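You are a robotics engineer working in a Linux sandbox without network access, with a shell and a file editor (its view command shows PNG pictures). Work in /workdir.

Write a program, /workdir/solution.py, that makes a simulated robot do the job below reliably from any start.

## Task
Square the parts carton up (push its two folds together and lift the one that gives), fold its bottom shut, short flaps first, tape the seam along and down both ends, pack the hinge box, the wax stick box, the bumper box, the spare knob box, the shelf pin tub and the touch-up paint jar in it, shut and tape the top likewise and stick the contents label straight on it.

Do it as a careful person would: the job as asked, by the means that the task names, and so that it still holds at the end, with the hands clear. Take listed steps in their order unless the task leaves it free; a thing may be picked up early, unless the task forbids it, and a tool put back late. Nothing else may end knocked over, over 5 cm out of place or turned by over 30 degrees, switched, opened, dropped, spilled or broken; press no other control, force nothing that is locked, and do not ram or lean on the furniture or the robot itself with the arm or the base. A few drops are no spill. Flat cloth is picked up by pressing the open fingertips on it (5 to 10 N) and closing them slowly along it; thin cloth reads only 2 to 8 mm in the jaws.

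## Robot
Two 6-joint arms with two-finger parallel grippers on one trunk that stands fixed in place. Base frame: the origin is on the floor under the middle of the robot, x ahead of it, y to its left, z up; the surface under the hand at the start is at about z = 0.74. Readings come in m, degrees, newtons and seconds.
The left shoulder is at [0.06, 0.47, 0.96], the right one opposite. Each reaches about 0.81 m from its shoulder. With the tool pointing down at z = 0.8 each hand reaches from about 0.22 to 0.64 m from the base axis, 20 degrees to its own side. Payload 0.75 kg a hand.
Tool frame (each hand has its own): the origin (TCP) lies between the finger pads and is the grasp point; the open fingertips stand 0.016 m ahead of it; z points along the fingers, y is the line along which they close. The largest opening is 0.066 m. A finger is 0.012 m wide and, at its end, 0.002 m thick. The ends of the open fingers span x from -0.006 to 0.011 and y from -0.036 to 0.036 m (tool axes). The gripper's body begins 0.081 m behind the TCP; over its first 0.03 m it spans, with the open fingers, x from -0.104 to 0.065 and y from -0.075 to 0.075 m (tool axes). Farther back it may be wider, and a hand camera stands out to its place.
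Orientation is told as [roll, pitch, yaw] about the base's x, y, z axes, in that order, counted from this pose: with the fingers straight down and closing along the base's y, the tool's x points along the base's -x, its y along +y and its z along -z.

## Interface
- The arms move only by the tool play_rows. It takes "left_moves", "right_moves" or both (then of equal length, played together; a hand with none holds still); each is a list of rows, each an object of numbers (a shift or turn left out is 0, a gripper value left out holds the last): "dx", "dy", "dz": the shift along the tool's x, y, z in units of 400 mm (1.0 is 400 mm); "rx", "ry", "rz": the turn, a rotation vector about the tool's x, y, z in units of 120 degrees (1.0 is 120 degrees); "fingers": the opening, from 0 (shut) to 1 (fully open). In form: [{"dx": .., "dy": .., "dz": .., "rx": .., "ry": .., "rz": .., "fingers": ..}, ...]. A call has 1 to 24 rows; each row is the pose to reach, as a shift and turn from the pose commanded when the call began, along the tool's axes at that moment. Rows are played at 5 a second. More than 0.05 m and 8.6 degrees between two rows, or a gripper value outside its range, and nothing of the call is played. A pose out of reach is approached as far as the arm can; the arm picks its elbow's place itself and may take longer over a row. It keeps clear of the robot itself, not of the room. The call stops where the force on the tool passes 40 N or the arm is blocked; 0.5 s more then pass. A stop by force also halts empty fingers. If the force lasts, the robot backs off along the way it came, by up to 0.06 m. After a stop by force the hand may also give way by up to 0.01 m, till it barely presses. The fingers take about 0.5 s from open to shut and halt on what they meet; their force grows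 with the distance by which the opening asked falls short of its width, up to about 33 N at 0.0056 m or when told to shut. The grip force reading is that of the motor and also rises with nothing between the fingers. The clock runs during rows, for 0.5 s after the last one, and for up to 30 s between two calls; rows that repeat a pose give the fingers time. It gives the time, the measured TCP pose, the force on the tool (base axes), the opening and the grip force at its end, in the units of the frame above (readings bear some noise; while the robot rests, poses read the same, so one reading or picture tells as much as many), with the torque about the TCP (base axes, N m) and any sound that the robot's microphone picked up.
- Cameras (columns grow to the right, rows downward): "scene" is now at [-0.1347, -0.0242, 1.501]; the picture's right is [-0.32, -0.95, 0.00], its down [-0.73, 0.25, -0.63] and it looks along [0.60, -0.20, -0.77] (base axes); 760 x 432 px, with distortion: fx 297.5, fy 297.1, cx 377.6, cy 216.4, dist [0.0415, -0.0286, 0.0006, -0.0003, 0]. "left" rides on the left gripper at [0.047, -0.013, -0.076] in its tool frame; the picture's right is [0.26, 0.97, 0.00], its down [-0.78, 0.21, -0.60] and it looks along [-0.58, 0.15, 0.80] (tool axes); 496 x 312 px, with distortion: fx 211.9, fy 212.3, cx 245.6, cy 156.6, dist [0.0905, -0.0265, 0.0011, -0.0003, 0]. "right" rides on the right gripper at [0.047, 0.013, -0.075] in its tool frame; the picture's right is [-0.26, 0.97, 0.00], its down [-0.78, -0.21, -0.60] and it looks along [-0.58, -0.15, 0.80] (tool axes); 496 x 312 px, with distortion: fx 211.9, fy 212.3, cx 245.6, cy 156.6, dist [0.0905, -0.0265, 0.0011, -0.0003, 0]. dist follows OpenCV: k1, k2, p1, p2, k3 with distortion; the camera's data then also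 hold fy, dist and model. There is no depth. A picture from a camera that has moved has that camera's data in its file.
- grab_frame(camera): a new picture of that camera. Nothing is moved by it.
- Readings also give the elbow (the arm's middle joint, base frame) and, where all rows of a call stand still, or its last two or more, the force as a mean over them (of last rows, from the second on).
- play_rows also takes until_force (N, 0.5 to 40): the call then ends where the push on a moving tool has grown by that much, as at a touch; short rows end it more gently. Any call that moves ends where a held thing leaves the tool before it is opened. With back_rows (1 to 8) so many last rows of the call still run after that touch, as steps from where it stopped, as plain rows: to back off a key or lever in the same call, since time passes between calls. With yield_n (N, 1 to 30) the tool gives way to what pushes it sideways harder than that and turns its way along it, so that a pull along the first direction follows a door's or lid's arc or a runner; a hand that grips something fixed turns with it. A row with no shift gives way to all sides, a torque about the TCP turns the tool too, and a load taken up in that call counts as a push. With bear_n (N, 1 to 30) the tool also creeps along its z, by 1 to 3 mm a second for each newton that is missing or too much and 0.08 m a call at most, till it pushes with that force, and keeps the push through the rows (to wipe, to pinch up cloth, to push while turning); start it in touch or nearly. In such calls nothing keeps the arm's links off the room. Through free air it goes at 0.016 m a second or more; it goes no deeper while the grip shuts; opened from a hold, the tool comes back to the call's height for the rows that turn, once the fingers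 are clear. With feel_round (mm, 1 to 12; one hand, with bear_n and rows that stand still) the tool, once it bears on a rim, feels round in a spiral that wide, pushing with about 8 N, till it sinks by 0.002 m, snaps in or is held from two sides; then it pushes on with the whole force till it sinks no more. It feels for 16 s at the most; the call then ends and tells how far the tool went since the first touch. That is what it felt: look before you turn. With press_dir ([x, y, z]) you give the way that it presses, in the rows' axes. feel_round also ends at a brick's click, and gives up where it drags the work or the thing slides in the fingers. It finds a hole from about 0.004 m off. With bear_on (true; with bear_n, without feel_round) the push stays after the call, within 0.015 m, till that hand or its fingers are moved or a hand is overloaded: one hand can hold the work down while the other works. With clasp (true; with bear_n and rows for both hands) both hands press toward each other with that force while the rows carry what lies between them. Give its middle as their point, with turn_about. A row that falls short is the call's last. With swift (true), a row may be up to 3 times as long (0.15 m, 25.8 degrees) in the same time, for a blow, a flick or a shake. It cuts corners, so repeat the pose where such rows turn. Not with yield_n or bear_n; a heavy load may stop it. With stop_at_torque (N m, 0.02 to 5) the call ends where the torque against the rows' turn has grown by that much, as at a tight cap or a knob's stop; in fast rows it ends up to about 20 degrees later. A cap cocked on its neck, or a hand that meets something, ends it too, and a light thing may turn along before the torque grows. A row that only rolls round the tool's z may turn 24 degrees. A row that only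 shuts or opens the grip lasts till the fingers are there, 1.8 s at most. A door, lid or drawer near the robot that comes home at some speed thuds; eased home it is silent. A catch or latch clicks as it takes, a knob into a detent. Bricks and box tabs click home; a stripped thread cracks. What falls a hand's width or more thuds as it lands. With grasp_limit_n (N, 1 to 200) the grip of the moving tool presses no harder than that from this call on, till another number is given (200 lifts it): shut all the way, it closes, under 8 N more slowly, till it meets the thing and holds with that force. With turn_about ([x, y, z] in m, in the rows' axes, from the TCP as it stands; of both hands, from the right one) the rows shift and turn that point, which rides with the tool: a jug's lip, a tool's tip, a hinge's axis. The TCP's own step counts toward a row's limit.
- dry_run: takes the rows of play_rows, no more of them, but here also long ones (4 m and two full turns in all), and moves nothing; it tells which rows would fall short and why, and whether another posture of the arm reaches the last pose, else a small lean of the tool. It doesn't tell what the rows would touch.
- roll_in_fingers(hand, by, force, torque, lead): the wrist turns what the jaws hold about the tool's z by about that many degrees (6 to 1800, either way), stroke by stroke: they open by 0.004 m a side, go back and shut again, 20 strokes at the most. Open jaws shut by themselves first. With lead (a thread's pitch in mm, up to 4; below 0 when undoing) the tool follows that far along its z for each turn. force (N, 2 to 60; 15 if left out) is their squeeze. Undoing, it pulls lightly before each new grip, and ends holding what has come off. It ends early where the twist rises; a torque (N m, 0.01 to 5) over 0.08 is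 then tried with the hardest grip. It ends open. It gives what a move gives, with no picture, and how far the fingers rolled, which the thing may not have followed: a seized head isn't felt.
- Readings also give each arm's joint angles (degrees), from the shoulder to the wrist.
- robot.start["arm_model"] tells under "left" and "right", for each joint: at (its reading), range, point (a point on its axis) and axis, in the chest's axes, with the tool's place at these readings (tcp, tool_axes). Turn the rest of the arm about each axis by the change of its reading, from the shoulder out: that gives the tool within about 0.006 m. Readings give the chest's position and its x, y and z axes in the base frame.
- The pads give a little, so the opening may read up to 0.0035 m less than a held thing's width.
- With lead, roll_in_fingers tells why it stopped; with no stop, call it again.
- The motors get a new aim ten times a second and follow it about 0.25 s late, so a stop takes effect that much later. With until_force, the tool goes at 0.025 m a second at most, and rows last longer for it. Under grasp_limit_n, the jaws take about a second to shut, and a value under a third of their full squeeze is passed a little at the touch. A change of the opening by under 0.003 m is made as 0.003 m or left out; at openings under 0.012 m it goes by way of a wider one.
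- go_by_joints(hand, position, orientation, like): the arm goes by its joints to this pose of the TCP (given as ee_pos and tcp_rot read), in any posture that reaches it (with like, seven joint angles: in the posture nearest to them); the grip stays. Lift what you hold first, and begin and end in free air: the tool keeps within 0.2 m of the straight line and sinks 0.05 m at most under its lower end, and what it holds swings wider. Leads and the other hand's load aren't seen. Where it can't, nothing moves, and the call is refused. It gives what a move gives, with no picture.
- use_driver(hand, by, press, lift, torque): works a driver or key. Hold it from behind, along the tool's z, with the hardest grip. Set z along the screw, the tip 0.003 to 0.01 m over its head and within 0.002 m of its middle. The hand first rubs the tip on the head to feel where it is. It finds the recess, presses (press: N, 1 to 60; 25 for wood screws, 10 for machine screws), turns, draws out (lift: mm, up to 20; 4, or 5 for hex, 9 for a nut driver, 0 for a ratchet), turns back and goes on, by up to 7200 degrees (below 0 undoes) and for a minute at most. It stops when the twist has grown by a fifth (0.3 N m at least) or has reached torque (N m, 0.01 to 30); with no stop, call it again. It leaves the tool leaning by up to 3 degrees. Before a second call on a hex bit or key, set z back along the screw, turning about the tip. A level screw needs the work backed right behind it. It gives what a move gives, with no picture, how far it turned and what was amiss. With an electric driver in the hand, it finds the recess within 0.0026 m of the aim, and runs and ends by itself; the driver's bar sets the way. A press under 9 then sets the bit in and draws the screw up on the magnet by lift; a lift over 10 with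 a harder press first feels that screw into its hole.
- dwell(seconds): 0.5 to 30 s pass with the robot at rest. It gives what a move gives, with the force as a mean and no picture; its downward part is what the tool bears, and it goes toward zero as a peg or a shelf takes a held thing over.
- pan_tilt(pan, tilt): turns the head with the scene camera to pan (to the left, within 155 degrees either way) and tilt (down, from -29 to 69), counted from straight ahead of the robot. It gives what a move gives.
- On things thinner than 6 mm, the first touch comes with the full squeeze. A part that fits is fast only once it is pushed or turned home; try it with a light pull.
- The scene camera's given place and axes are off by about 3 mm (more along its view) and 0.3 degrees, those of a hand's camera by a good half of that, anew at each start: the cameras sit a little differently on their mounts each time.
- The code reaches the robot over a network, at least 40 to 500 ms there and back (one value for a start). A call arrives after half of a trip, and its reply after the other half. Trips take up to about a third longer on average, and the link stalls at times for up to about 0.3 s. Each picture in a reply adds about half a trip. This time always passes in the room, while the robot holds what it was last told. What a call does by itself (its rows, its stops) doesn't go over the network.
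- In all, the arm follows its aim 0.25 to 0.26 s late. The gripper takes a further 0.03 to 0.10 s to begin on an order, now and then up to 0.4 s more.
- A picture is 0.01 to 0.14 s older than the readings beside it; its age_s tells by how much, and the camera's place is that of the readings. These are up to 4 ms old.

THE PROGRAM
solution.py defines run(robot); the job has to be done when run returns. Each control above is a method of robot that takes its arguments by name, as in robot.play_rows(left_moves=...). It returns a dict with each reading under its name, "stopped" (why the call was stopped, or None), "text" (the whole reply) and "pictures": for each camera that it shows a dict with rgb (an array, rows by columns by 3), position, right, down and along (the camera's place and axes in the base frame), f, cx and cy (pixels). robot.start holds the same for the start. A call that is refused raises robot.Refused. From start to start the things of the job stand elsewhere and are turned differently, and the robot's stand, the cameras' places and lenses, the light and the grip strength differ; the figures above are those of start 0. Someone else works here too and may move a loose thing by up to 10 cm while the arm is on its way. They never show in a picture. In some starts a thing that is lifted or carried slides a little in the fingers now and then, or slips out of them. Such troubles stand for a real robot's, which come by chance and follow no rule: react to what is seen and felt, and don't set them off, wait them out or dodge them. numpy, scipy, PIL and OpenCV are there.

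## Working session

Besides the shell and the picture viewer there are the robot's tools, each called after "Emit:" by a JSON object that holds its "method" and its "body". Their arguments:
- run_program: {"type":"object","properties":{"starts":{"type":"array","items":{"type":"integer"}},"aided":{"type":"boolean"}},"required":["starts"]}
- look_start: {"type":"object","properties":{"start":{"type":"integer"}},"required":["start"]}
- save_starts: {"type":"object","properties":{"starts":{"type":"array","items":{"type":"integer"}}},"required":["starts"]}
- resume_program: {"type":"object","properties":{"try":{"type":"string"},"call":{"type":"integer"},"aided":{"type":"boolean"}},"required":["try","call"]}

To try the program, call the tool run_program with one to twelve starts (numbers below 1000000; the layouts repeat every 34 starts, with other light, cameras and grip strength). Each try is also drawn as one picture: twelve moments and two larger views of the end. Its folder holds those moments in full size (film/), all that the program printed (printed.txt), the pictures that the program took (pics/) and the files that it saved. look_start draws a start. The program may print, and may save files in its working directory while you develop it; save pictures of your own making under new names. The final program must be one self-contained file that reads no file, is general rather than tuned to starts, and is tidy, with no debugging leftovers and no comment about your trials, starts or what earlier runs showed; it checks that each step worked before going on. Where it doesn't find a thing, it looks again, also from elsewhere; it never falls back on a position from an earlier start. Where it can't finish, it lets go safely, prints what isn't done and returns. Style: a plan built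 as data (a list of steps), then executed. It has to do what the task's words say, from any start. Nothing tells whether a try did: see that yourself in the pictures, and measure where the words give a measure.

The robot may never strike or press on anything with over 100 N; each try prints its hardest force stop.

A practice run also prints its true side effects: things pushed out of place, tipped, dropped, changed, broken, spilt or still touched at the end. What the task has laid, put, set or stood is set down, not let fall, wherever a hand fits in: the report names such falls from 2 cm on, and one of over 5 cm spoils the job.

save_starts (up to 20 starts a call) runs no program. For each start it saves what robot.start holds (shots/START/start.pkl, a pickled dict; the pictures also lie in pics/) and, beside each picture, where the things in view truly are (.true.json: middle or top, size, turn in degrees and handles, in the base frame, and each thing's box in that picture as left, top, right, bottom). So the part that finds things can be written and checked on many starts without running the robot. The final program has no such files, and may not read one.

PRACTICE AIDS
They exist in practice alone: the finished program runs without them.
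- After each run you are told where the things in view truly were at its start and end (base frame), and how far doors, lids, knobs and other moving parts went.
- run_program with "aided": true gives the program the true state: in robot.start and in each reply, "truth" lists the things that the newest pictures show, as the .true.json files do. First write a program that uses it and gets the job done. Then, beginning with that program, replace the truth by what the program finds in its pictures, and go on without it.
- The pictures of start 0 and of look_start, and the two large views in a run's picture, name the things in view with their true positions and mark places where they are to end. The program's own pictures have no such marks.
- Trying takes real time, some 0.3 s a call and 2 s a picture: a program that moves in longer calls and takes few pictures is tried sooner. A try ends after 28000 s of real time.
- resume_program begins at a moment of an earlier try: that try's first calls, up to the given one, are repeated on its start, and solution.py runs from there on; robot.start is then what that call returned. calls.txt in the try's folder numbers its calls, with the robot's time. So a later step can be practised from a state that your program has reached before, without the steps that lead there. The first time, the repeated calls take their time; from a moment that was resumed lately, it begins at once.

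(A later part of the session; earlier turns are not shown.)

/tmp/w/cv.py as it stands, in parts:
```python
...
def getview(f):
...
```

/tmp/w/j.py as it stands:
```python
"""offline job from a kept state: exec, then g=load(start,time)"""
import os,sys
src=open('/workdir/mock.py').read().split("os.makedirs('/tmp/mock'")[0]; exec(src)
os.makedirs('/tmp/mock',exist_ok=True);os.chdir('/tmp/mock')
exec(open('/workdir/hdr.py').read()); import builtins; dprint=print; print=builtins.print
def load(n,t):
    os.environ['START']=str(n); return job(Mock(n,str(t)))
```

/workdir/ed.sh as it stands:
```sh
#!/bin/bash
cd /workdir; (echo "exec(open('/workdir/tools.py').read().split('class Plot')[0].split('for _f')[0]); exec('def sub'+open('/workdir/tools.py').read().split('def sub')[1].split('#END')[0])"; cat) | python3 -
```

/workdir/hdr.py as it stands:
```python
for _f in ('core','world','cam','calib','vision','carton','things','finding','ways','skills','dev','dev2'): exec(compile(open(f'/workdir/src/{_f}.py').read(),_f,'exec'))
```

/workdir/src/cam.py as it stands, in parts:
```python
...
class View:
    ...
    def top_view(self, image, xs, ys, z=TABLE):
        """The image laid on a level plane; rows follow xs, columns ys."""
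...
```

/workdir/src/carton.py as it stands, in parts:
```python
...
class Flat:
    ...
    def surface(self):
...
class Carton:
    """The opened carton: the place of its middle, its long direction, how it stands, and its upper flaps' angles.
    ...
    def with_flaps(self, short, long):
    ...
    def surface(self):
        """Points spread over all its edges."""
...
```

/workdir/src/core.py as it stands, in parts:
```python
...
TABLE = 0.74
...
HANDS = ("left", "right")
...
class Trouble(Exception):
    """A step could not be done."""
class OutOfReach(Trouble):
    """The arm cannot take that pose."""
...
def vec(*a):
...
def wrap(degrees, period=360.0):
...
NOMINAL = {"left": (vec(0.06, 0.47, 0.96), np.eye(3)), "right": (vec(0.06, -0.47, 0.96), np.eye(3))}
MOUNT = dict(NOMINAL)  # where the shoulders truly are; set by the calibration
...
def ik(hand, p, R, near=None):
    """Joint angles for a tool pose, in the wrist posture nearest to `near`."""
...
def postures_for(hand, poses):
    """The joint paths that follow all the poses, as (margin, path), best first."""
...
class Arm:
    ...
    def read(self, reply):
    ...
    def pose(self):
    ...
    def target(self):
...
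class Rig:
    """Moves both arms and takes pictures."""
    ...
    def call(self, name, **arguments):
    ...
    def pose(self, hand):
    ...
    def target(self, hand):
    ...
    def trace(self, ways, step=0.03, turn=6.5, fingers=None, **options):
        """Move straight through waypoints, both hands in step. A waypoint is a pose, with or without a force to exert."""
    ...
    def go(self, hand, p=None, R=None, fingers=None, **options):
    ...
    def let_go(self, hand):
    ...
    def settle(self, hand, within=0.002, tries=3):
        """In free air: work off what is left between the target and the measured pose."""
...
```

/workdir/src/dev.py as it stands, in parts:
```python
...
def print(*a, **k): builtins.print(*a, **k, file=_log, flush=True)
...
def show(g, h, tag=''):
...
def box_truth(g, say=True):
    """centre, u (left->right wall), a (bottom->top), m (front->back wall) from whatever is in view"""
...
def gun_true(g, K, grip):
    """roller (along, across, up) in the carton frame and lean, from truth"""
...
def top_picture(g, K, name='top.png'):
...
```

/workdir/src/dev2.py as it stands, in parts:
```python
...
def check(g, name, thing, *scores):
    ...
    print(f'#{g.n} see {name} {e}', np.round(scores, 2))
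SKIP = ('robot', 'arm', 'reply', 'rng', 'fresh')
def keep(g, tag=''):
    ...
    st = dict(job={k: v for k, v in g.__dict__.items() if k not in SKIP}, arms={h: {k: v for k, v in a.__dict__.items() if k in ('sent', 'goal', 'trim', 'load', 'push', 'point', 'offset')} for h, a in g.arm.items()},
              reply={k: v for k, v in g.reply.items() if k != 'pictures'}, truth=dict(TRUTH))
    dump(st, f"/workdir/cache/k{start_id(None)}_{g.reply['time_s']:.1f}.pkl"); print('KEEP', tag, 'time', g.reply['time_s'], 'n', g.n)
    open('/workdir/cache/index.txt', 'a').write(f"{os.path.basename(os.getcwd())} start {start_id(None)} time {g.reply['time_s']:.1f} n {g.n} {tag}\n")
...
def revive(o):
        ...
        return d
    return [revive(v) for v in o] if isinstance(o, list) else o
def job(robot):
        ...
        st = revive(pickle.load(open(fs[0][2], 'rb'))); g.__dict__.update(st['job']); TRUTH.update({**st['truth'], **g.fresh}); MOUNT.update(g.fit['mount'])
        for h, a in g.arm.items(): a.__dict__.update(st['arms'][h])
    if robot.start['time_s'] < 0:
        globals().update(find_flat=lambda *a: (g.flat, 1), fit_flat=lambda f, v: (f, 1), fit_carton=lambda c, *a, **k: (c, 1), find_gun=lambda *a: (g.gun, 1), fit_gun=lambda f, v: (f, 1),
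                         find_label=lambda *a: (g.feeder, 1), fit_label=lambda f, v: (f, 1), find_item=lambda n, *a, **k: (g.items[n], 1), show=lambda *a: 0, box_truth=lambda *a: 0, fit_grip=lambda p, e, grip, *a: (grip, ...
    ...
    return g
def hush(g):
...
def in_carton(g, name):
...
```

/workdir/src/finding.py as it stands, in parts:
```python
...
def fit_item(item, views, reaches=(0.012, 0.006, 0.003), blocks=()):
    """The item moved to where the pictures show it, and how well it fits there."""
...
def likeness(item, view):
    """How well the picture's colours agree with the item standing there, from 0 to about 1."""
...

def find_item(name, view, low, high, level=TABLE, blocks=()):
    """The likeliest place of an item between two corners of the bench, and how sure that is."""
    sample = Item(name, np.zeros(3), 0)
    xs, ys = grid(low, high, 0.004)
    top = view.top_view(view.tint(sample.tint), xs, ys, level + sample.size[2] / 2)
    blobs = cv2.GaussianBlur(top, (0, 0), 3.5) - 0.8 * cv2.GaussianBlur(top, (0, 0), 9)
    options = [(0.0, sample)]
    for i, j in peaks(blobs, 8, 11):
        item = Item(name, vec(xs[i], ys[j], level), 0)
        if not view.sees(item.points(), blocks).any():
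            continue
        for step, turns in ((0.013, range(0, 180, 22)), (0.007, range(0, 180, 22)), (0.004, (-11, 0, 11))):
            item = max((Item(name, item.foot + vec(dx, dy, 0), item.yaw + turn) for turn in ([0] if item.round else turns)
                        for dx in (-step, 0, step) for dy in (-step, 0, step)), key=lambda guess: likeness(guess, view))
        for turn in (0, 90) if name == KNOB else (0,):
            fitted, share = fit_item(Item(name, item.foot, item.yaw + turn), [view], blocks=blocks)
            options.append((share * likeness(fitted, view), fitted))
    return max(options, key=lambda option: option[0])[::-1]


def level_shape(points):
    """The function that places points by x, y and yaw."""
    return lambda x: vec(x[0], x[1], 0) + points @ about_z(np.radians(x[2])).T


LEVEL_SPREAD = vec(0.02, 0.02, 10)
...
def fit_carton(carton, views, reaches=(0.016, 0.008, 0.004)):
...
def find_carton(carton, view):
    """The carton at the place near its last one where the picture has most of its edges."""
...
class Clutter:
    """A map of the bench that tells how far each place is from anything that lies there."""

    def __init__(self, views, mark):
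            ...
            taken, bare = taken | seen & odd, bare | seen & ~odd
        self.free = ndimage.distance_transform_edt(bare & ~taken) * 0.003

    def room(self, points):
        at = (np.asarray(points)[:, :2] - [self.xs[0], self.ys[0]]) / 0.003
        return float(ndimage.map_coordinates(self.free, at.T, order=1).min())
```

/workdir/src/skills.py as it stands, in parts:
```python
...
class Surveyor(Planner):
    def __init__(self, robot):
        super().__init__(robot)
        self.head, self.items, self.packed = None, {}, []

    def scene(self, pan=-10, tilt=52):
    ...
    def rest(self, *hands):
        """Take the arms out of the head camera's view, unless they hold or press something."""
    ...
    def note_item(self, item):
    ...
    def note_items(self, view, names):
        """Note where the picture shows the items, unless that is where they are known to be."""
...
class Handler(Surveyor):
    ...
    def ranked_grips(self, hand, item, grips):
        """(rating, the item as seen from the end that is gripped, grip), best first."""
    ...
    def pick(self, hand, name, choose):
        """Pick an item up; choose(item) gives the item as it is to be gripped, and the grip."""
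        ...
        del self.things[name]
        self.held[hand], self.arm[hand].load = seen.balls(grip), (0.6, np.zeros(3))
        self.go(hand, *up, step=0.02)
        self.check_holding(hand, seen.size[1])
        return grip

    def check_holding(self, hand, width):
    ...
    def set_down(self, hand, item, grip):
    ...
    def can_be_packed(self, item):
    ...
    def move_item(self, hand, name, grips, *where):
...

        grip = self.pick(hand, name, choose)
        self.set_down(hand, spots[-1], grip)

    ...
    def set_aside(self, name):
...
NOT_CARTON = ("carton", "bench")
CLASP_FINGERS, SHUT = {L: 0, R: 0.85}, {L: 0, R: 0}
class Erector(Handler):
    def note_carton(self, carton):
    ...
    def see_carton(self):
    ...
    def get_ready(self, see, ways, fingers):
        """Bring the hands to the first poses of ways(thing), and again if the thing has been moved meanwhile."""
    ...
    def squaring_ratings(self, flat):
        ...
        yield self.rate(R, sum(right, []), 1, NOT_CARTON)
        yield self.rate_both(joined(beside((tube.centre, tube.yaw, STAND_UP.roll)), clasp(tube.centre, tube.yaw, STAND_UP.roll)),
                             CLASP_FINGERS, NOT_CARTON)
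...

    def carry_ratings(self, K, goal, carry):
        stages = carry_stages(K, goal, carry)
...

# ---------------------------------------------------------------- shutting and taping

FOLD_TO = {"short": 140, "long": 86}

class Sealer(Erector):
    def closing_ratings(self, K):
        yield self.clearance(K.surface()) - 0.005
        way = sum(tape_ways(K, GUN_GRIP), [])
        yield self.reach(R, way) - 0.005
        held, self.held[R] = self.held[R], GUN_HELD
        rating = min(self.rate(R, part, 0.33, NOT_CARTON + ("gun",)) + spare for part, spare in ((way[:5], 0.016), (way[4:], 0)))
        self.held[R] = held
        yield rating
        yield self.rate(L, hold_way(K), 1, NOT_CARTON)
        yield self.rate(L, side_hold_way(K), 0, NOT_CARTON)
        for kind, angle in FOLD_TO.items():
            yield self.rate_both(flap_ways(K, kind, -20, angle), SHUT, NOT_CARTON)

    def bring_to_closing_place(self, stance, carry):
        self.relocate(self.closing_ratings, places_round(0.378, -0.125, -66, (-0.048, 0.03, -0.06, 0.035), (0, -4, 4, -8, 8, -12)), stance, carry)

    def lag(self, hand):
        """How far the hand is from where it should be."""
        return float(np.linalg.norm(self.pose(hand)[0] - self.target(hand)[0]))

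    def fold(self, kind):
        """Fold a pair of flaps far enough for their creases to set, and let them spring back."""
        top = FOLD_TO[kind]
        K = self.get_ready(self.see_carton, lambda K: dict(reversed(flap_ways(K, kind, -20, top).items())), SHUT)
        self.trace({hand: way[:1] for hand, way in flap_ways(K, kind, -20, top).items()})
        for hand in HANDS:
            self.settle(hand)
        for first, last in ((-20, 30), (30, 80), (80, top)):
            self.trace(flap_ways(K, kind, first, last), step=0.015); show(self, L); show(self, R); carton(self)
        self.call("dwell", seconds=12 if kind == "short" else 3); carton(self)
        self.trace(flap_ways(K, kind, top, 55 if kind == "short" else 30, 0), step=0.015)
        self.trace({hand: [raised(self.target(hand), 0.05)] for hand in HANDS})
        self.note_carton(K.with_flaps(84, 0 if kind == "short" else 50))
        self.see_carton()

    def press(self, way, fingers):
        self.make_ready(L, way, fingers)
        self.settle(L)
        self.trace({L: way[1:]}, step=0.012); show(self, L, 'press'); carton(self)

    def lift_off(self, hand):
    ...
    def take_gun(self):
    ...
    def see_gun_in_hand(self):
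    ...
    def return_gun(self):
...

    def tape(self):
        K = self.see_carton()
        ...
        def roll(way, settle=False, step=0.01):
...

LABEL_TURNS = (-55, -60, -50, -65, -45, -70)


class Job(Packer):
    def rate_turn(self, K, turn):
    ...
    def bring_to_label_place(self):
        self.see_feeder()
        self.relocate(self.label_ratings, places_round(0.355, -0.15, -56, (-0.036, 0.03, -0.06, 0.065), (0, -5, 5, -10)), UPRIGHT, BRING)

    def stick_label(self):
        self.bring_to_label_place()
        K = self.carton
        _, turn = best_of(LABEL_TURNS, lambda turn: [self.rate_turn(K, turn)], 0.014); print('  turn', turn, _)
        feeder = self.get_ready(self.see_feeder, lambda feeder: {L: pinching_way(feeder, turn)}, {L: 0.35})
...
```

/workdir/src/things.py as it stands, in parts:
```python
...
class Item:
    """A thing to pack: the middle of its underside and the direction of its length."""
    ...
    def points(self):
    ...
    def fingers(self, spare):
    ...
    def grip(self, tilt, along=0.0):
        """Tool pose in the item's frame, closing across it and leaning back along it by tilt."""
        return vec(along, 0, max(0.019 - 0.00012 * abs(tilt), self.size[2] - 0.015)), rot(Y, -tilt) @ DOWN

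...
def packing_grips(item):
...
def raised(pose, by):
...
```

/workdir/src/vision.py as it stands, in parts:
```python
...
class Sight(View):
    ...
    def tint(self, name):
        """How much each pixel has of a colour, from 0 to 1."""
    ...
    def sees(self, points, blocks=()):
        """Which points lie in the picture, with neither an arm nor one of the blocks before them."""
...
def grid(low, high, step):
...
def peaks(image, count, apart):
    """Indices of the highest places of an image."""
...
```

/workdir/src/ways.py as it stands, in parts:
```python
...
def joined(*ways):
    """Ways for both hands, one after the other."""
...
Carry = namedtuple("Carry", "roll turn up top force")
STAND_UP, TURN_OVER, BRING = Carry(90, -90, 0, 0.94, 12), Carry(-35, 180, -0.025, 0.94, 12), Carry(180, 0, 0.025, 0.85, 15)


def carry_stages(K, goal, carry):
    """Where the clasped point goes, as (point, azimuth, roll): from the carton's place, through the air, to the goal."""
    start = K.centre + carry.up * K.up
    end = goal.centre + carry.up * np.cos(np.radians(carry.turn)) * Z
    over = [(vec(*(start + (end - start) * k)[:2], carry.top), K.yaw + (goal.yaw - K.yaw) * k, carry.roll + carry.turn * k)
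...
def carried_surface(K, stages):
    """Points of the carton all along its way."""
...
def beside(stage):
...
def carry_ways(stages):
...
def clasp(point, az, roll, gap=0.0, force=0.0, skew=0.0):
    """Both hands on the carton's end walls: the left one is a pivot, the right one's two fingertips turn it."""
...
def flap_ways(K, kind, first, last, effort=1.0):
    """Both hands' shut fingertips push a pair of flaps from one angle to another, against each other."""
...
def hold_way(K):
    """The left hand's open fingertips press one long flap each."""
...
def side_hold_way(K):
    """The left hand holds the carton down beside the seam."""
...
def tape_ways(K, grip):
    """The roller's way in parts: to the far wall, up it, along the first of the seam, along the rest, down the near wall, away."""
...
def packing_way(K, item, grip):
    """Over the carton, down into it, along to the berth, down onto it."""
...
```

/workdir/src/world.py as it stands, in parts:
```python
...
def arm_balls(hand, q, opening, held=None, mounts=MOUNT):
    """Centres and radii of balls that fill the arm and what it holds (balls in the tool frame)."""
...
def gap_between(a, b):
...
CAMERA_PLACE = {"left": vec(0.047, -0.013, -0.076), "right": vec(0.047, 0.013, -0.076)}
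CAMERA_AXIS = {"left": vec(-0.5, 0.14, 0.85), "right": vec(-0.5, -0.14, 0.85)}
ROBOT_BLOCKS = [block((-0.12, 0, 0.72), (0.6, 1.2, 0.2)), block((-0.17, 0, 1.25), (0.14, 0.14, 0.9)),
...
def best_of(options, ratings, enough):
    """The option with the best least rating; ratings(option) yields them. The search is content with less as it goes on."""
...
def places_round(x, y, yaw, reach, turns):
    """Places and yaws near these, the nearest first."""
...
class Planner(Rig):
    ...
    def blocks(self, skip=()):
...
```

View /tmp/a.png

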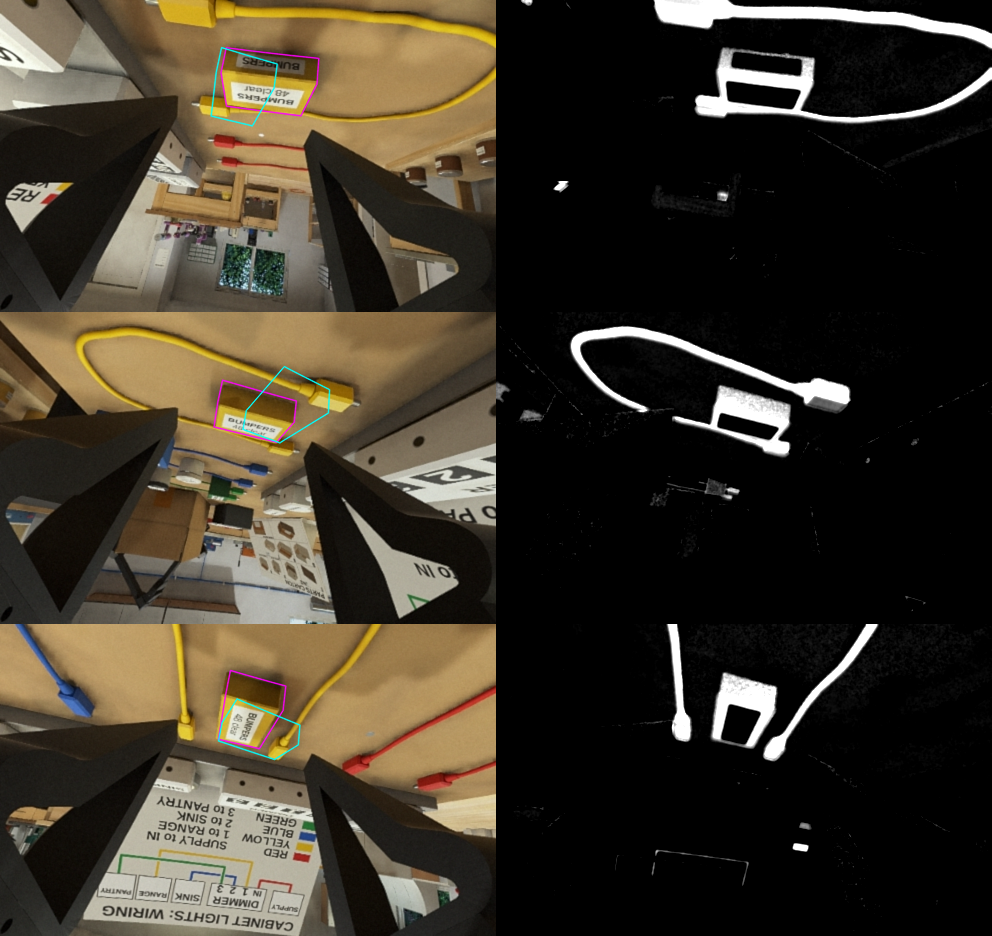

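```bash
cd /workdir && ./ed.sh <<'E'
cut('src/finding.py','def find_item(','def level_shape','''def find_item(name, view, low, high, level=TABLE, blocks=()):
    """The likeliest place of an item between two corners of the bench, and how sure that is."""
    sample = Item(name, np.zeros(3), 0)
    xs, ys = grid(low, high, 0.004)
    top = view.top_view(view.tint(sample.tint), xs, ys, level + sample.size[2] / 2)
    blobs = cv2.GaussianBlur(top, (0, 0), 3.5) - 0.8 * cv2.GaussianBlur(top, (0, 0), 9)

    def climb(item, turns):
        for step in (0.013, 0.007, 0.004):
            item = max((Item(name, item.foot + vec(dx, dy, 0), item.yaw + turn * step / 0.013) for turn in turns
                        for dx in (-step, 0, step) for dy in (-step, 0, step)), key=lambda guess: likeness(guess, view))
        return item

    options = [(0.0, sample)]
    for i, j in peaks(blobs, 8, 11):
        guesses = [Item(name, vec(xs[i], ys[j], level), yaw) for yaw in ([0] if sample.round else range(0, 180, 45))]
        for guess in guesses if view.sees(guesses[0].points(), blocks).any() else ():
            guess = climb(guess, [0] if sample.round else (-14, 0, 14))
            if likeness(guess, view) > max(0.2, 0.8 * options[-1][0]):
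                fitted, share = fit_item(guess, [view], blocks=blocks)
                options = sorted(options + [(share * likeness(fitted, view), fitted)], key=lambda option: option[0])
    return options[-1][::-1]


''')
E
cat > /tmp/w/t8.py <<'E'
exec(open('/tmp/w/cv.py').read())
import time
fs=sorted(glob.glob('/workdir/runs/0[78][3-9]_*/views/*[lr].pkl')); t0=time.time(); n=0
for f in fs:
    v=getview(f)
    for name in ITEMS:
        t=v.truth.get(name)
        if not t or t['foot_top_z'][0]>.743 or np.linalg.norm((v.pose[v.camera][0]+.08*v.pose[v.camera][1][:,2]-t['centre']))>.05: continue
        c=np.array(t['centre']); it,s=find_item(name,v,c-.13,c+.13); n+=1
        print(f[14:17],f[-9:-4],name[:8],((it.foot-c)[:2]*1000).round(),0 if it.round else round(wrap(it.yaw-t['yaw'],180)),round(s,2),end=' | ' if n%3 else '\n')
print((time.time()-t0)/n)
t0=time.time()
for f in sorted(glob.glob('/workdir/runs/083*/views/040[23]s.pkl')+glob.glob('/workdir/runs/075*/views/00[56]?s.pkl'))[:5]:
    v=getview(f); s=''
    for name in ITEMS:
        t=v.truth.get(name)
        if t: it,sc=find_item(name,v,(.2,-.4),(.72,.8)); s+=f"{name[:5]} {((it.foot-t['centre'])[:2]*1000).round()} {0 if it.round else round(wrap(it.yaw-t['yaw'],180))} {sc:.2f} "
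    print(s)
print((time.time()-t0)/5)
E
python3 /tmp/w/t8.py
```

```text
075 0076l hinge bo [-1. -2.] 0 0.99 | 075 0096l touch-up [-1. -2.] 0 0.65 | 075 0114l wax stic [-1. -3.] 0 0.88
075 0135l shelf pi [-1. -2.] 0 0.55 | 075 0150l spare kn [-0. -2.] -1 0.86 | 075 0176l bumper b [ 1. -3.] 0 0.9
075 0193l bumper b [ 0. -2.] 0 0.92 | 075 0195l bumper b [ 0. -2.] 0 0.92 | 083 0443l wax stic [ 0. -3.] 0 0.7
083 0467l bumper b [ 0. -0.] 0 0.54 | 083 0471l bumper b [ 1. -5.] 0 0.56 | 083 0474l bumper b [ 2. -3.] 0 0.91
083 0504l hinge bo [ 0. -2.] 0 0.7 | 083 0537l touch-up [-1. -2.] 0 0.69 | 083 0567l shelf pi [-1. -2.] 0 0.5
083 0592l spare kn [-0. -2.] 0 0.83 | 0.27373775839805603
hinge [-1. -2.] 2 0.93 wax s [-0. -2.] 0 0.77 bumpe [ 2. -2.] 3 0.61 spare [ 1. -3.] 1 0.88 shelf [ 1. -2.] 0 0.64 touch [3. 1.] 0 0.56 
hinge [ 0. -2.] 2 0.92 wax s [ 0. -2.] 0 0.74 bumpe [ 2. -1.] 5 0.50 spare [ 2. -3.] 86 0.85 shelf [ 1. -2.] 0 0.58 touch [3. 2.] 0 0.54 
hinge [-0. -2.] 3 0.92 wax s [ 0. -1.] 0 0.74 bumpe [ 2. -1.] 4 0.54 spare [ 3. -3.] 87 0.85 shelf [ 2. -2.] 0 0.58 touch [2. 2.] 0 0.65 
hinge [ 1. -4.] 3 0.85 wax s [-1. -4.] 1 0.66 bumpe [4. 5.] 5 0.37 spare [ 1. -2.] 7 0.91 shelf [-1. -2.] 0 0.76 touch [3. 1.] 0 0.52 
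hinge [ 1. -4.] 3 0.85 wax s [-1. -4.] 1 0.66 bumpe [4. 5.] 5 0.37 spare [ 1. -2.] 6 0.91 shelf [-1. -2.] 0 0.76 touch [2. 1.] 0 0.52 
3.124854564666748Traceback (most recent call last):
  File "<stdin>", line 2, in <module>
  File "<string>", line 7, in cut
FileNotFoundError: [Errno 2] No such file or directory: '/workdir/src/src/finding.py.py'
```

```bash
cd /workdir && sed -i 's/c=np.array(t\[.centre.\]); it,s=find_item(name,v,c-.13,c+.13)/c=np.array(t["centre"]); it,s=find_item(name,v,c-.13+[.0212,.0149,0],c+.13)/' /tmp/w/t8.py && ./ed.sh <<'E'
cut('finding','def find_item(','def level_shape','''def find_item(name, view, low, high, level=TABLE, blocks=()):
    """The likeliest place of an item between two corners of the bench, and how sure that is."""
    sample = Item(name, np.zeros(3), 0)
    xs, ys = grid(low, high, 0.004)
    top = view.top_view(view.tint(sample.tint), xs, ys, level + sample.size[2] / 2)
    blobs = cv2.GaussianBlur(top, (0, 0), 3.5) - 0.8 * cv2.GaussianBlur(top, (0, 0), 9)

    def climb(item, turns):
        for step in (0.013, 0.007, 0.004):
            item = max((Item(name, item.foot + vec(dx, dy, 0), item.yaw + turn * step / 0.013) for turn in turns
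                        for dx in (-step, 0, step) for dy in (-step, 0, step)), key=lambda guess: likeness(guess, view))
        return item

    options = [(0.0, sample)]
    for i, j in peaks(blobs, 8, 11):
        guesses = [Item(name, vec(xs[i], ys[j], level), yaw) for yaw in ([0] if sample.round else range(0, 180, 45))]
        for guess in guesses if view.sees(guesses[0].points(), blocks).any() else ():
            guess = climb(guess, [0] if sample.round else (-14, 0, 14))
            if likeness(guess, view) > max(0.2, 0.8 * options[-1][0]):
                fitted, share = fit_item(guess, [view], blocks=blocks)
                options = sorted(options + [(share * likeness(fitted, view), fitted)], key=lambda option: option[0])
    return options[-1][::-1]


''')
E
python3 /tmp/w/t8.py; grep -n "def cut" -A8 tools.py
```

```text
075 0076l hinge bo [-1. -2.] 0 0.99 | 075 0096l touch-up [-1. -2.] 0 0.65 | 075 0114l wax stic [-1. -3.] 0 0.88
075 0135l shelf pi [-1. -2.] 0 0.55 | 075 0150l spare kn [-0. -2.] -1 0.86 | 075 0176l bumper b [ 1. -3.] 0 0.9
075 0193l bumper b [ 0. -2.] 0 0.92 | 075 0195l bumper b [ 0. -2.] 0 0.92 | 083 0443l wax stic [ 0. -3.] 0 0.7
083 0467l bumper b [ 0. -0.] 0 0.55 | 083 0471l bumper b [ 1. -5.] 0 0.56 | 083 0474l bumper b [ 2. -3.] 0 0.91
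083 0504l hinge bo [ 0. -2.] 0 0.75 | 083 0537l touch-up [-1. -2.] 0 0.69 | 083 0567l shelf pi [-1. -2.] 0 0.5
083 0592l spare kn [-0. -2.] 0 0.83 | 0.5257137715816498
hinge [-1. -2.] 2 0.93 wax s [-0. -2.] 0 0.77 bumpe [ 2. -2.] 3 0.61 spare [ 1. -3.] 1 0.88 shelf [ 1. -2.] 0 0.64 touch [3. 1.] 0 0.56 
hinge [ 0. -2.] 3 0.92 wax s [ 0. -2.] 0 0.74 bumpe [ 3. -1.] 4 0.53 spare [ 2. -3.] 86 0.85 shelf [ 1. -2.] 0 0.58 touch [3. 2.] 0 0.54 
hinge [-0. -2.] 2 0.92 wax s [ 0. -1.] 0 0.74 bumpe [ 2. -1.] 4 0.54 spare [ 3. -3.] 86 0.85 shelf [ 2. -2.] 0 0.58 touch [2. 2.] 0 0.65 
hinge [ 0. -4.] 3 0.92 wax s [-1. -4.] 1 0.66 bumpe [3. 2.] 10 0.41 spare [ 1. -2.] 7 0.91 shelf [-1. -2.] 0 0.76 touch [3. 1.] 0 0.52 
hinge [ 1. -4.] 3 0.85 wax s [-1. -4.] 1 0.66 bumpe [3. 2.] 10 0.37 spare [ 0. -2.] 4 0.91 shelf [-1. -2.] 0 0.76 touch [2. 1.] 0 0.52 
4.690360879898071
45:def cut(f,a,b,new):
46-    f='/workdir/src/'+f+'.py'; s=open(f).read(); i=s.index(a); j=s.index(b,i+1) if b else len(s); open(f,'w').write(s[:i]+new+s[j:])
47-#END
48-def surveyviews(s):
49-    old=pickle.load(open(f'/workdir/runs/073_start{s}/fit.pkl','rb')); f=pickle.load(open(f'/workdir/cache/cal{s}.pkl','rb')); MOUNT.update(f['mount']); out=[]
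50-    B=[arm_balls(h,ik(h,*REST[h]),.066) for h in HANDS]; B=[np.concatenate(p) for p in zip(*B)]
51-    for cam,d,q,T in pickle.load(open(f'/workdir/runs/073_start{s}/views.pkl','rb'))[:3]:
52-        v=mkview(d); fx=old['fix'][cam]; v.R=v.R@turned(fx[3:]).T; v.p=v.p-v.R@fx[:3]/1000; v.p,v.R=v.adjusted(f['camera'][cam]); out.append(Sight(v,B))
53-    return out,f
```

```bash
cd /workdir && cp src/skills.py src/skills_v1.bak && ./ed.sh <<'E'
sub('things',("max(0.019 - 0.00012 * abs(tilt), self.size[2] - 0.015)","max(0.0195, self.size[2] - 0.015)"))
sub('world',('CAMERA_AXIS = {"left": vec(-0.5, 0.14, 0.85), "right": vec(-0.5, -0.14, 0.85)}','CAMERA_AXIS = {"left": vec(-0.4, 0.1, 0.91), "right": vec(-0.4, -0.1, 0.91)}'))
sub('ways',("STAND_UP, TURN_OVER, BRING = Carry(90, -90, 0, 0.94, 12), Carry(-35, 180, -0.025, 0.94, 12), Carry(180, 0, 0.025, 0.85, 15)",
'''CARRIES = {(LYING, ON_FLAPS): Carry(90, -90, 0, 0.94, 12), (ON_FLAPS, ON_FLAPS): Carry(0, 0, 0, 0.91, 12),
           (ON_FLAPS, UPRIGHT): Carry(-35, 180, -0.025, 0.94, 12), (UPRIGHT, UPRIGHT): Carry(180, 0, 0.025, 0.85, 15)}'''),
("def carry_stages(K, goal, carry):","def carry_stages(K, goal):"),
("    start = K.centre + carry.up * K.up\n","    carry = CARRIES[K.stance, goal.stance]\n    start = K.centre + carry.up * K.up\n"))
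sub('finding',("""        self.free = ndimage.distance_transform_edt(bare & ~taken) * 0.003
""","""        self.free = ndimage.distance_transform_edt(bare & ~taken) * 0.003
        front = (taken & (np.abs(x - mark[0] + 0.08) < 0.06) & (y > mark[1] + 0.48)).sum(0) > 5
        self.bare_to = self.ys[front].min(initial=self.ys[-1])
"""),('"""A map of the bench that tells how far each place is from anything that lies there."""','"""A map of the bench: how far each place is from anything that lies there, and how far to the left its front is bare."""'))
sub('skills',
("        self.head, self.items, self.packed = None, {}, []\n","""        self.head, self.items, self.packed, self.carried = None, {}, [], {}
        self.carton = self.placed = self.placed_for = None
"""),
("""        self.held[hand], self.arm[hand].load = seen.balls(grip), (0.6, np.zeros(3))
""","""        self.held[hand], self.arm[hand].load, self.carried[hand] = seen.balls(grip), (0.6, np.zeros(3)), (seen, grip)
"""),
("""        self.check_holding(hand, seen.size[1])
        return grip
""","""        self.check_holding(hand, seen.size[1])
        return seen, grip
"""),
("        grip = self.pick(hand, name, choose)\n        self.set_down","        _, grip = self.pick(hand, name, choose)\n        self.set_down"),
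("STAND_UP.roll)), clasp(tube.centre, tube.yaw, STAND_UP.roll))","90)), clasp(tube.centre, tube.yaw, 90))"),
)
cut('skills','    def carry_ratings(','# ---------------------------------------------------------------- shutting','''    def carry_ratings(self, K, goal):
        stages = carry_stages(K, goal)
        yield min(0.02, self.clearance(carried_surface(K, stages)) - 0.005) + max(0, 0.02 - self.clearance(K.surface()))
        ways = carry_ways(stages)
        yield min(self.reach(hand, ways[hand]) for hand in HANDS) + 0.005
        yield self.rate_both({hand: way[5:] for hand, way in ways.items()}, CLASP_FINGERS, NOT_CARTON)

    def stands_well(self, ratings):
        K, placed = self.carton, self.placed
        if ratings == self.placed_for and np.linalg.norm(K.centre - placed.centre) < 0.015 and abs(K.yaw - placed.yaw) < 5:
            return True
        return all(rating > 0.005 for rating in ratings(K))

    def see_placed_carton(self):
        K = self.see_carton()
        if not self.stands_well(self.placed_for):
            raise Trouble("the carton is not where it was put")
        return K

    def relocate(self, ratings, places, stance, anyway=False):
        """Bring the carton to the best rated of the places, unless it stands well where it is."""
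        K = goal = self.see_carton()
        if anyway or K.stance != stance or not self.stands_well(ratings):
            rating, goal = best_of((Carton(*at, stance, K.flaps if K.stance == stance else (0, 0)) for at in places),
                                   lambda goal: one_by_one(ratings(goal), self.carry_ratings(K, goal)), 0.014)
            if rating < -0.004:
                raise OutOfReach("there is no place for the carton that both hands can reach")
            print('  goal', goal.centre, goal.yaw)  # DEV
            self.carry(goal)
        self.placed, self.placed_for = goal, ratings

    def carry(self, goal):
        """Clasp the carton between both hands, lift it, turn it about its length and set it down at the goal."""
        K = self.get_ready(self.see_carton, lambda K: carry_ways(carry_stages(K, goal)), CLASP_FINGERS)
        (first, *over, last), force = carry_stages(K, goal), CARRIES[K.stance, goal.stance].force
        self.trace(clasp(*first, gap=0.014))
        for hand in HANDS:
            self.settle(hand)
        self.trace(joined(clasp(*first, gap=0.001), clasp(*first, force=force)), step=0.007); show(self, L); show(self, R); carton(self)
        self.trace(clasp(*over[0], force=force), step=0.015); box_truth(self)
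        self.trace(joined(*(clasp(*stage, force=force) for stage in over[1:])), step=0.015, turn=5); show(self, L); show(self, R); box_truth(self)
        self.trace(clasp(last[0] + 0.012 * Z, *last[1:], force=force), step=0.015)
        self.trace(clasp(last[0] - 0.004 * Z, *last[1:], force=force), step=0.006)
        self.note_carton(goal)
        skew = 0.0
        for _ in range(3 if goal.stance == ON_FLAPS and goal.flaps[0] < 30 else 0):
            if abs(self.see_carton().shear) < 1.2:
                break
            skew = np.clip(skew + self.carton.shear, -8, 8)
            self.trace(clasp(*last, force=force, skew=skew))
        self.trace(joined(clasp(*last, skew=skew), clasp(*last, gap=0.012, skew=skew), beside(last)), step=0.008)
        self.see_carton()


''')
cut('skills','    def closing_ratings(','    def press(','''    def closing_ratings(self, K):
        yield self.clearance(K.surface()) - 0.005
        way = sum(tape_ways(K, GUN_GRIP), [])
        yield self.reach(R, way) - 0.005
        yield self.rate(L, side_hold_way(K), 0, NOT_CARTON)
        holding = arm_balls(L, ik(L, *side_hold_way(K)[-1][:2]), 0)
        yield min(gap_between(holding, arm_balls(R, q, 0.022, GUN_HELD)) for q in postures_for(R, way[8:])[0][1][::2]) - 0.003
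        held, self.held[R] = self.held[R], GUN_HELD
        rating = min(self.rate(R, part, 0.33, NOT_CARTON + ("gun",)) + spare for part, spare in ((way[:5], 0.016), (way[4:], 0)))
        self.held[R] = held
        yield rating
        yield self.rate(L, hold_way(K), 1, NOT_CARTON)
        for kind, angle in FOLD_TO.items():
            yield self.rate_both(flap_ways(K, kind, -20, angle), SHUT, NOT_CARTON)

    def bring_to_closing_place(self, stance):
        places = places_round(0.378, -0.125, -64, (-0.048, 0.03, -0.06, 0.035), (0, -4, 4, 8, -7))
        self.relocate(self.closing_ratings, places, stance, anyway=stance == ON_FLAPS and self.jammed == "short")

    def lag(self, hand):
        """How far the hand is from where it should be."""
        return float(np.linalg.norm(self.pose(hand)[0] - self.target(hand)[0]))

    def fold(self, kind):
        """Fold a pair of flaps far enough for their creases to set, and let them spring back."""
        if self.carton.flaps[1] > 30:
            return
        top, self.jammed = FOLD_TO[kind], None
        K = self.get_ready(self.see_placed_carton, lambda K: dict(reversed(flap_ways(K, kind, -20, top).items())), SHUT)
        self.trace({hand: way[:1] for hand, way in flap_ways(K, kind, -20, top).items()})
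        for hand in HANDS:
            self.settle(hand)
        for first, last in ((-20, 30), (30, 80), (80, top)):
            went = self.trace(flap_ways(K, kind, first, last), step=0.015); show(self, L); show(self, R); carton(self)
            if not went or last < 90 and max(map(self.lag, HANDS)) > 0.016:
                self.jammed = kind
                self.trace(flap_ways(K, kind, first, -20, 0))
                raise Trouble(f"the {kind} flaps jam")
        self.call("dwell", seconds=12 if kind == "short" else 3); carton(self)
        self.trace(flap_ways(K, kind, top, 55 if kind == "short" else 30, 0), step=0.015)
        self.trace({hand: [raised(self.target(hand), 0.05)] for hand in HANDS})
        self.note_carton(K.with_flaps(84, 0 if kind == "short" else 50))
        self.see_carton()

''')
sub('skills',("class Sealer(Erector):\n","class Sealer(Erector):\n    jammed = None\n\n"))
cut('skills','    def tape(self):','LABEL_TURNS =','''    def roll(self, K, first, last):
        """Lead the gun through these parts of its way along the carton."""
        grip = self.see_gun_in_hand()
        parts = tape_ways(K, grip)
        if self.reach(R, sum(parts[first:], [])) < 0.002:
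            raise Trouble("the tape gun has turned in the fingers")
        for number in range(first, last + 1):
            for point in parts[number]:
                self.trace({R: [point]}, step=0.02 if number == 5 else 0.01); print(self.n, gun_true(self, K, grip))
            if number in (0, 1, 3):
                self.settle(R)

    def tape(self):
        K = self.see_placed_carton()
        self.rest(L)
        self.take_gun()
        self.make_ready(R, sum(tape_ways(K, self.gun_grip), []))
        K = self.get_ready(self.see_placed_carton, lambda K: {L: hold_way(K)}, {L: 1})
        self.press(hold_way(K), 1)
        self.note_carton(K.with_flaps(90, 90))
        K = self.see_carton()
        self.roll(K, 0, 2)
        self.lift_off(L)
        self.press(side_hold_way(K), 0)
        self.roll(K, 3, 5)
        self.lift_off(L)
        self.return_gun()
        self.rest(L)
        self.check_tape()

    def check_tape(self):
        K = self.see_carton()
        self.view_from(R, K.at(0.27, 0, 0.12), K.at(0.1, 0, -0.02))
        self.view_from(L, K.at(-0.27, 0, 0.12), K.at(-0.1, 0, -0.02))


# ---------------------------------------------------------------- packing and labelling

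class Packer(Sealer):
    def rate_berth(self, K, item, grip):
        return self.rate(L, packing_way(K, item, grip), item.fingers(0.01), NOT_CARTON + (item.name,))

    def packing_ratings(self, K):
        yield self.clearance(K.surface()) - 0.005
        yield 0.008 + 0.3 * (self.clutter.bare_to - K.surface()[:, 1].max())
        for item in map(self.items.get, BERTHS):
            yield max(self.rate_berth(K, item, grip) for grip in packing_grips(item))
        stage = carry_stages(K, K)[0]
        yield self.rate_both(joined(beside(stage), clasp(*stage)), CLASP_FINGERS, NOT_CARTON)

    def bring_to_packing_place(self):
        self.relocate(self.packing_ratings, places_round(0.36, 0, -78, (-0.048, 0.04, -0.075, 0.05), (0, 6, -6, 12, -12, 18)), UPRIGHT)

    def pack(self, name):
        if not self.can_be_packed(self.items[name]):
            self.set_aside(name)
        K = self.see_placed_carton()

        def choose(item):
            grips = [grip for grip in packing_grips(item) if self.rate_berth(K, item, grip) > 0.002]
            options = [self.ranked_grips(L, item, [grip])[0] for grip in grips]
            if not any(option[0] > 0 for option in options):
                raise OutOfReach(f"the left hand cannot bring the {name} into the carton")
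            return max(options, key=lambda option: min(option[0], 0.005))[1:]

        item, grip = self.pick(L, name, choose)
        K = self.get_ready(self.see_placed_carton, lambda K: {L: packing_way(K, item, grip)}, {L: None})
        over, above, low, along, at = packing_way(K, item, grip)
        self.check_holding(L, item.size[1])
        self.go(L, *over)
        self.settle(L)
        self.go(L, *above, step=0.02)
        self.settle(L); show(self, L, 'above')
        self.go(L, *low, step=0.012)
        self.settle(L, 0.002, 2); show(self, L, 'low')
        self.trace({L: [along, at]}, step=0.006)
        self.settle(L, 0.003, 1); show(self, L, 'at')
        self.check_holding(L, item.size[1])
        self.let_go(L)
        self.grip(L, item.fingers(0.01))
        self.go(L, *raised(at, 0.03), step=0.012)
        self.go(L, *raised(at, over[0][2] - at[0][2]))
        berth, view = BERTHS[name], self.view_from(L, K.at(0, 0, 0.27), K.at(0, 0, -0.08))
        seen, share = fit_item(Item(name, (*K.at(berth.last, berth.across)[:2], TABLE + berth.level), K.yaw, item.size), [view], blocks=K.blocks())
        check(self, name, seen, share, likeness(seen, view)); in_carton(self, name)
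        self.packed.append(name)


''')
sub('skills',("(0, -5, 5, -10)), UPRIGHT, BRING)","(0, -5, 5, -10)), UPRIGHT)"),("        self.bring_to_label_place()\n        K = self.carton\n","        K = self.see_placed_carton()\n"),("class Job(Packer):","class Labeller(Packer):"))
open('/workdir/src/plan.py','w').write('''

# ---------------------------------------------------------------- the plan

class Job(Labeller):
    def empty_hands(self):
        """Stop pressing, and put down what the hands hold."""
        for hand in HANDS:
            if self.arm[hand].push.any():
                self.lift_off(hand)
        if "gun" not in self.things and self.held[R] is not None:
            self.return_gun()
        for hand, (item, grip) in self.carried.items():
            if item.name not in self.things and item.name not in self.packed and self.held[hand] is not None:
                self.set_down(hand, item, grip)

    def look_round(self):
        """Find the loose items again."""
        loose = [name for name in self.items if name not in self.packed]
        for name in loose:
            self.note_item(self.items[name])
        if loose:
            self.note_items(self.scene(10), loose)

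    def look_for_carton(self, before):
        """Find the carton again, as it is thought to be or as it was before."""
        if before is not None:
            view = self.scene()
            fits = [fit for guess in (before, self.carton) for fit in (fit_carton(guess, [view]), find_carton(guess, view))]
            carton, share = max(fits, key=lambda fit: fit[1])
            check(self, "carton", carton, share)  # DEV
            self.note_carton(carton if share > 0.8 else before)

    def attempt(self, action, *arguments):
        try:
            action(self, *arguments)
        except (Trouble, self.robot.Refused) as trouble:
            print("Trouble:", trouble)
            return False
        return True

    def carry_out(self, step):
        """Do a step; after any trouble, clear the hands, look again and start it anew."""
        before = self.carton
        for _ in range(step.tries):
            if all(self.attempt(*action) for action in step.actions):
                return True
            for action in ((Job.empty_hands,), (Job.rest,), (Job.look_round,), (Job.look_for_carton, before)):
                self.attempt(*action)
        return False


Step = namedtuple("Step", "what actions tries", defaults=(4,))


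def closing(end, stance):
    place = Job.bring_to_closing_place, stance
    return [Step(f"fold the {end} shut, short flaps first", [place, (Job.fold, "short"), (Job.fold, "long")]),
            Step(f"tape the {end}", [place, (Job.tape,)])]


PLAN = [
    Step("calibrate the arms and cameras", [(Job.calibrate,)], 2),
    Step("find the things", [(Job.survey,)]),
    *(Step("set the items aside", [(Job.clear_one,)], 5) for _ in ITEMS),
    Step("square the carton up", [(Job.slide_flat,), (Job.square,)]),
    Step("stand the carton bottom up", [(Job.bring_to_closing_place, ON_FLAPS)]),
    *closing("bottom", ON_FLAPS),
    Step("turn the carton over", [(Job.bring_to_packing_place,)]),
    *(Step(f"pack the {name}", [(Job.bring_to_packing_place,), (Job.pack, name)], 5) for name in BERTHS),
    *closing("top", UPRIGHT),
    Step("stick the label on", [(Job.bring_to_label_place,), (Job.stick_label,)], 3),
]


def run(robot):
    MOUNT.update(NOMINAL)
    job = Job(robot)
    for number, step in enumerate(PLAN):
        if not job.carry_out(step):
            print("Not done:", "; ".join(dict.fromkeys(left.what for left in PLAN[number:])))
            break
    else:
        print("The carton is packed, taped and labelled.")
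    job.attempt(Job.rest)
''')
sub('dev2',("SKIP = ('robot', 'arm', 'reply', 'rng', 'fresh')","SKIP = ('robot', 'arm', 'reply', 'rng', 'fresh', 'placed_for')"),
("truth=dict(TRUTH))\n    dump","truth=dict(TRUTH), placed_for=getattr(g.placed_for, '__name__', None))\n    dump"),
("        for h, a in g.arm.items(): a.__dict__.update(st['arms'][h])\n","        for h, a in g.arm.items(): a.__dict__.update(st['arms'][h])\n        g.placed_for = getattr(g, st.get('placed_for') or 'x', None)\n"),
("    return [revive(v) for v in o] if isinstance(o, list) else o","    return type(o)(revive(v) for v in o) if type(o) in (list, tuple) else o"))
open('/workdir/src/dev2.py','a').write('''def devrun(robot, last=99, first=None):
    g = job(robot); t0 = time.time()
    try:
        for number, s in list(enumerate(PLAN))[getattr(g, 'done', 0) if first is None else first:last]:
            print(f'== {number} {s.what} t={g.reply["time_s"]:.0f} real {time.time() - t0:.0f}')
            if not g.carry_out(s): print('FAILED', number); builtins.print('FAILED', s.what); break
            g.done = number + 1; keep(g, f'{number} {s.what}')
        g.attempt(Job.rest)
        if g.carton is not None: g.scene(); top_picture(g, g.carton)
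    finally: hush(g)
    return g
''')
E
echo "for _f in ('core','world','cam','calib','vision','carton','things','finding','ways','skills','plan','dev','dev2'): exec(compile(open(f'/workdir/src/{_f}.py').read(),_f,'exec'))" > hdr.py
cat lint.py; python3 lint.py
cat hdr.py - > solution.py <<'E'
def run(robot):
    devrun(robot, first=9)
E
time T=50 python3 mock.py 5 509.1
```

```text
"""undefined globals / self attributes / unused things in the dev solution"""
import ast,re,sys,builtins,symtable
files=re.search(r"\((.*?)\):",open('/workdir/solution.py').readline()).group(1).replace("'",'').split(',')
src=''.join(open(f'/workdir/src/{f}.py').read()+'\n' for f in files)+''.join(open('/workdir/solution.py').readlines()[1:])
top=symtable.symtable(src,'all','exec'); known={s.get_name() for s in top.get_symbols() if s.is_assigned() or s.is_imported() or s.is_namespace()}|set(dir(builtins))
def walk(t):
    for s in t.get_symbols():
        if s.is_global() and s.is_referenced() and s.get_name() not in known: print('undefined',s.get_name(),'in',t.get_name())
    for c in t.get_children(): walk(c)
walk(top)
tree=ast.parse(src); attrs=set()
for n in ast.walk(tree):
    if isinstance(n,ast.FunctionDef): attrs.add(n.name)
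    if isinstance(n,ast.Attribute) and isinstance(n.ctx,ast.Store): attrs.add(n.attr)
for n in ast.walk(tree):
    if isinstance(n,ast.Attribute) and isinstance(n.value,ast.Name) and n.value.id in('self','g') and n.attr not in attrs and n.attr!='__dict__': print('no attribute',n.attr,src.split('\n')[n.lineno-1].strip()[:80])
if len(sys.argv)>1:
    for n in ast.walk(tree):
        if isinstance(n,(ast.FunctionDef,ast.ClassDef)) and len(re.findall(r'\b'+n.name+r'\b',src))<2: print('unused',n.name)
print('lint done')
undefined Job in job
undefined PLAN in devrun
undefined Job in devrun
undefined TURN_OVER in run
undefined BRING in run
no attribute attempt g.attempt(Job.rest)
no attribute carry_out if not g.carry_out(s): print('FAILED', number); builtins.print('FAILED', s.what)
no attribute sum return errors(x), {camera: sum(g.sum() > 12 for g, shot in zip(good, shots) if s
lint done
   !! call 334 gap 138 margin 3
   !! call 337 gap 138 margin 3
   !! call 338 gap 138 margin 3
   !! call 340 gap 135 margin 3
   !! call 341 gap 131 margin 4
   !! call 343 gap 131 margin 4
   !! call 401 gap 123 margin 4
   !! call 404 gap 133 margin 3Traceback (most recent call last):
  File "/workdir/mock.py", line 32, in <module>
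    runpy.run_path('/workdir/solution.py')['run'](Mock(n,sys.argv[2] if len(sys.argv)>2 else None));print('mock ok');os.system('grep -v see log.txt|tail -${T:-25}|cut -c1-170')
    ~~~~~~~~~~~~~~~~~~~~~~~~~~~~~~~~~~~~~~~~~~~~~^^^^^^^^^^^^^^^^^^^^^^^^^^^^^^^^^^^^^^^^^^^^^^^^^^
  File "/workdir/solution.py", line 3, in run
    devrun(robot, first=9)
    ~~~~~~^^^^^^^^^^^^^^^^
  File "dev2", line 89, in devrun
  File "plan", line 46, in carry_out
  File "plan", line 46, in <genexpr>
  File "plan", line 36, in attempt
  File "skills", line 558, in bring_to_packing_place
  File "skills", line 354, in relocate
  File "world", line 109, in best_of
  File "skills", line 551, in packing_ratings
AttributeError: 'Clutter' object has no attribute 'bare_to'

real	0m19.830s
user	0m15.595s
sys	0m0.533s
```

```bash
cd /workdir && ./ed.sh <<'E'
sub('dev2',("    if robot.start['time_s'] < 0:\n","    if hasattr(g, 'clutter') and not hasattr(g.clutter, 'bare_to'): g.clutter.bare_to = g.mark[1] + .517\n    if robot.start['time_s'] < 0:\n"))
E
python3 lint.py; time T=400 python3 mock.py 5 509.1 | grep -v "no truth\|!!\|unseen\|gun grip" | head -60
```

```text
no attribute sum return errors(x), {camera: sum(g.sum() > 12 for g, shot in zip(good, shots) if s
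lint done
== 9 stand the carton bottom up t=-1 real 0
  best 0.013 45
  goal [ 0.354 -0.14   0.877] -64
== 10 fold the bottom shut, short flaps first t=-1 real 5
== 11 tape the bottom t=-1 real 7
  tilt 8
  tilt 8
  tilt 8
  gun 0.022 0.1
  tilt 8
  tilt 8
== 12 turn the carton over t=-1 real 15
  best 0.016 14
  goal [0.348 0.    0.792] -84
== 13 pack the wax stick box t=-1 real 17
  width 0.032
== 14 pack the bumper box t=-1 real 18
  width 0.04
== 15 pack the hinge box t=-1 real 19
  width 0.044
== 16 pack the touch-up paint jar t=-1 real 20
  width 0.041
== 17 pack the shelf pin tub t=-1 real 21
  width 0.041
== 18 pack the spare knob box t=-1 real 23
  width 0.042
== 19 fold the top shut, short flaps first t=-1 real 24
  best 0.0096 127
  goal [ 0.366 -0.155  0.792] -68
Trouble: the long flaps jam
  best 0.0096 127
  goal [ 0.366 -0.155  0.792] -68
Trouble: the long flaps jam
  best 0.0096 127
  goal [ 0.366 -0.155  0.792] -68
Trouble: the long flaps jam
  best 0.0096 127
  goal [ 0.366 -0.155  0.792] -68
Trouble: the long flaps jam
FAILED 19
FAILED fold the top shut, short flaps first
mock ok
real	1m40.055s
user	1m24.943s
sys	0m2.300s
```

```bash
cd /workdir && ./ed.sh <<'E'
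sub('dev2',("        _grip = Rig.grip\n","        _grip = Rig.grip; Sealer.lag = lambda *a: 0\n"))
E
cat hdr.py - > solution.py <<'E'
def run(robot):
    devrun(robot, first=19)
E
T=400 python3 mock.py 5 1260.2 | grep -v "no truth\|!!\|unseen\|gun grip" | head -40
cat hdr.py - > solution.py <<'E'
def run(robot):
    devrun(robot)
E
```

```text
== 19 fold the top shut, short flaps first t=-1 real 0
  best 0.0137 71
  goal [ 0.378 -0.155  0.792] -68
== 20 tape the top t=-1 real 9
  tilt 8
  tilt 8
  tilt 8
  gun 0.022 0.1
  tilt 8
  tilt 8
== 21 stick the label on t=-1 real 15
  best 0.0086 164
  goal [ 0.379 -0.15   0.792] -66
  turn -45 0.0085761031009849
0.001
mock ok
```

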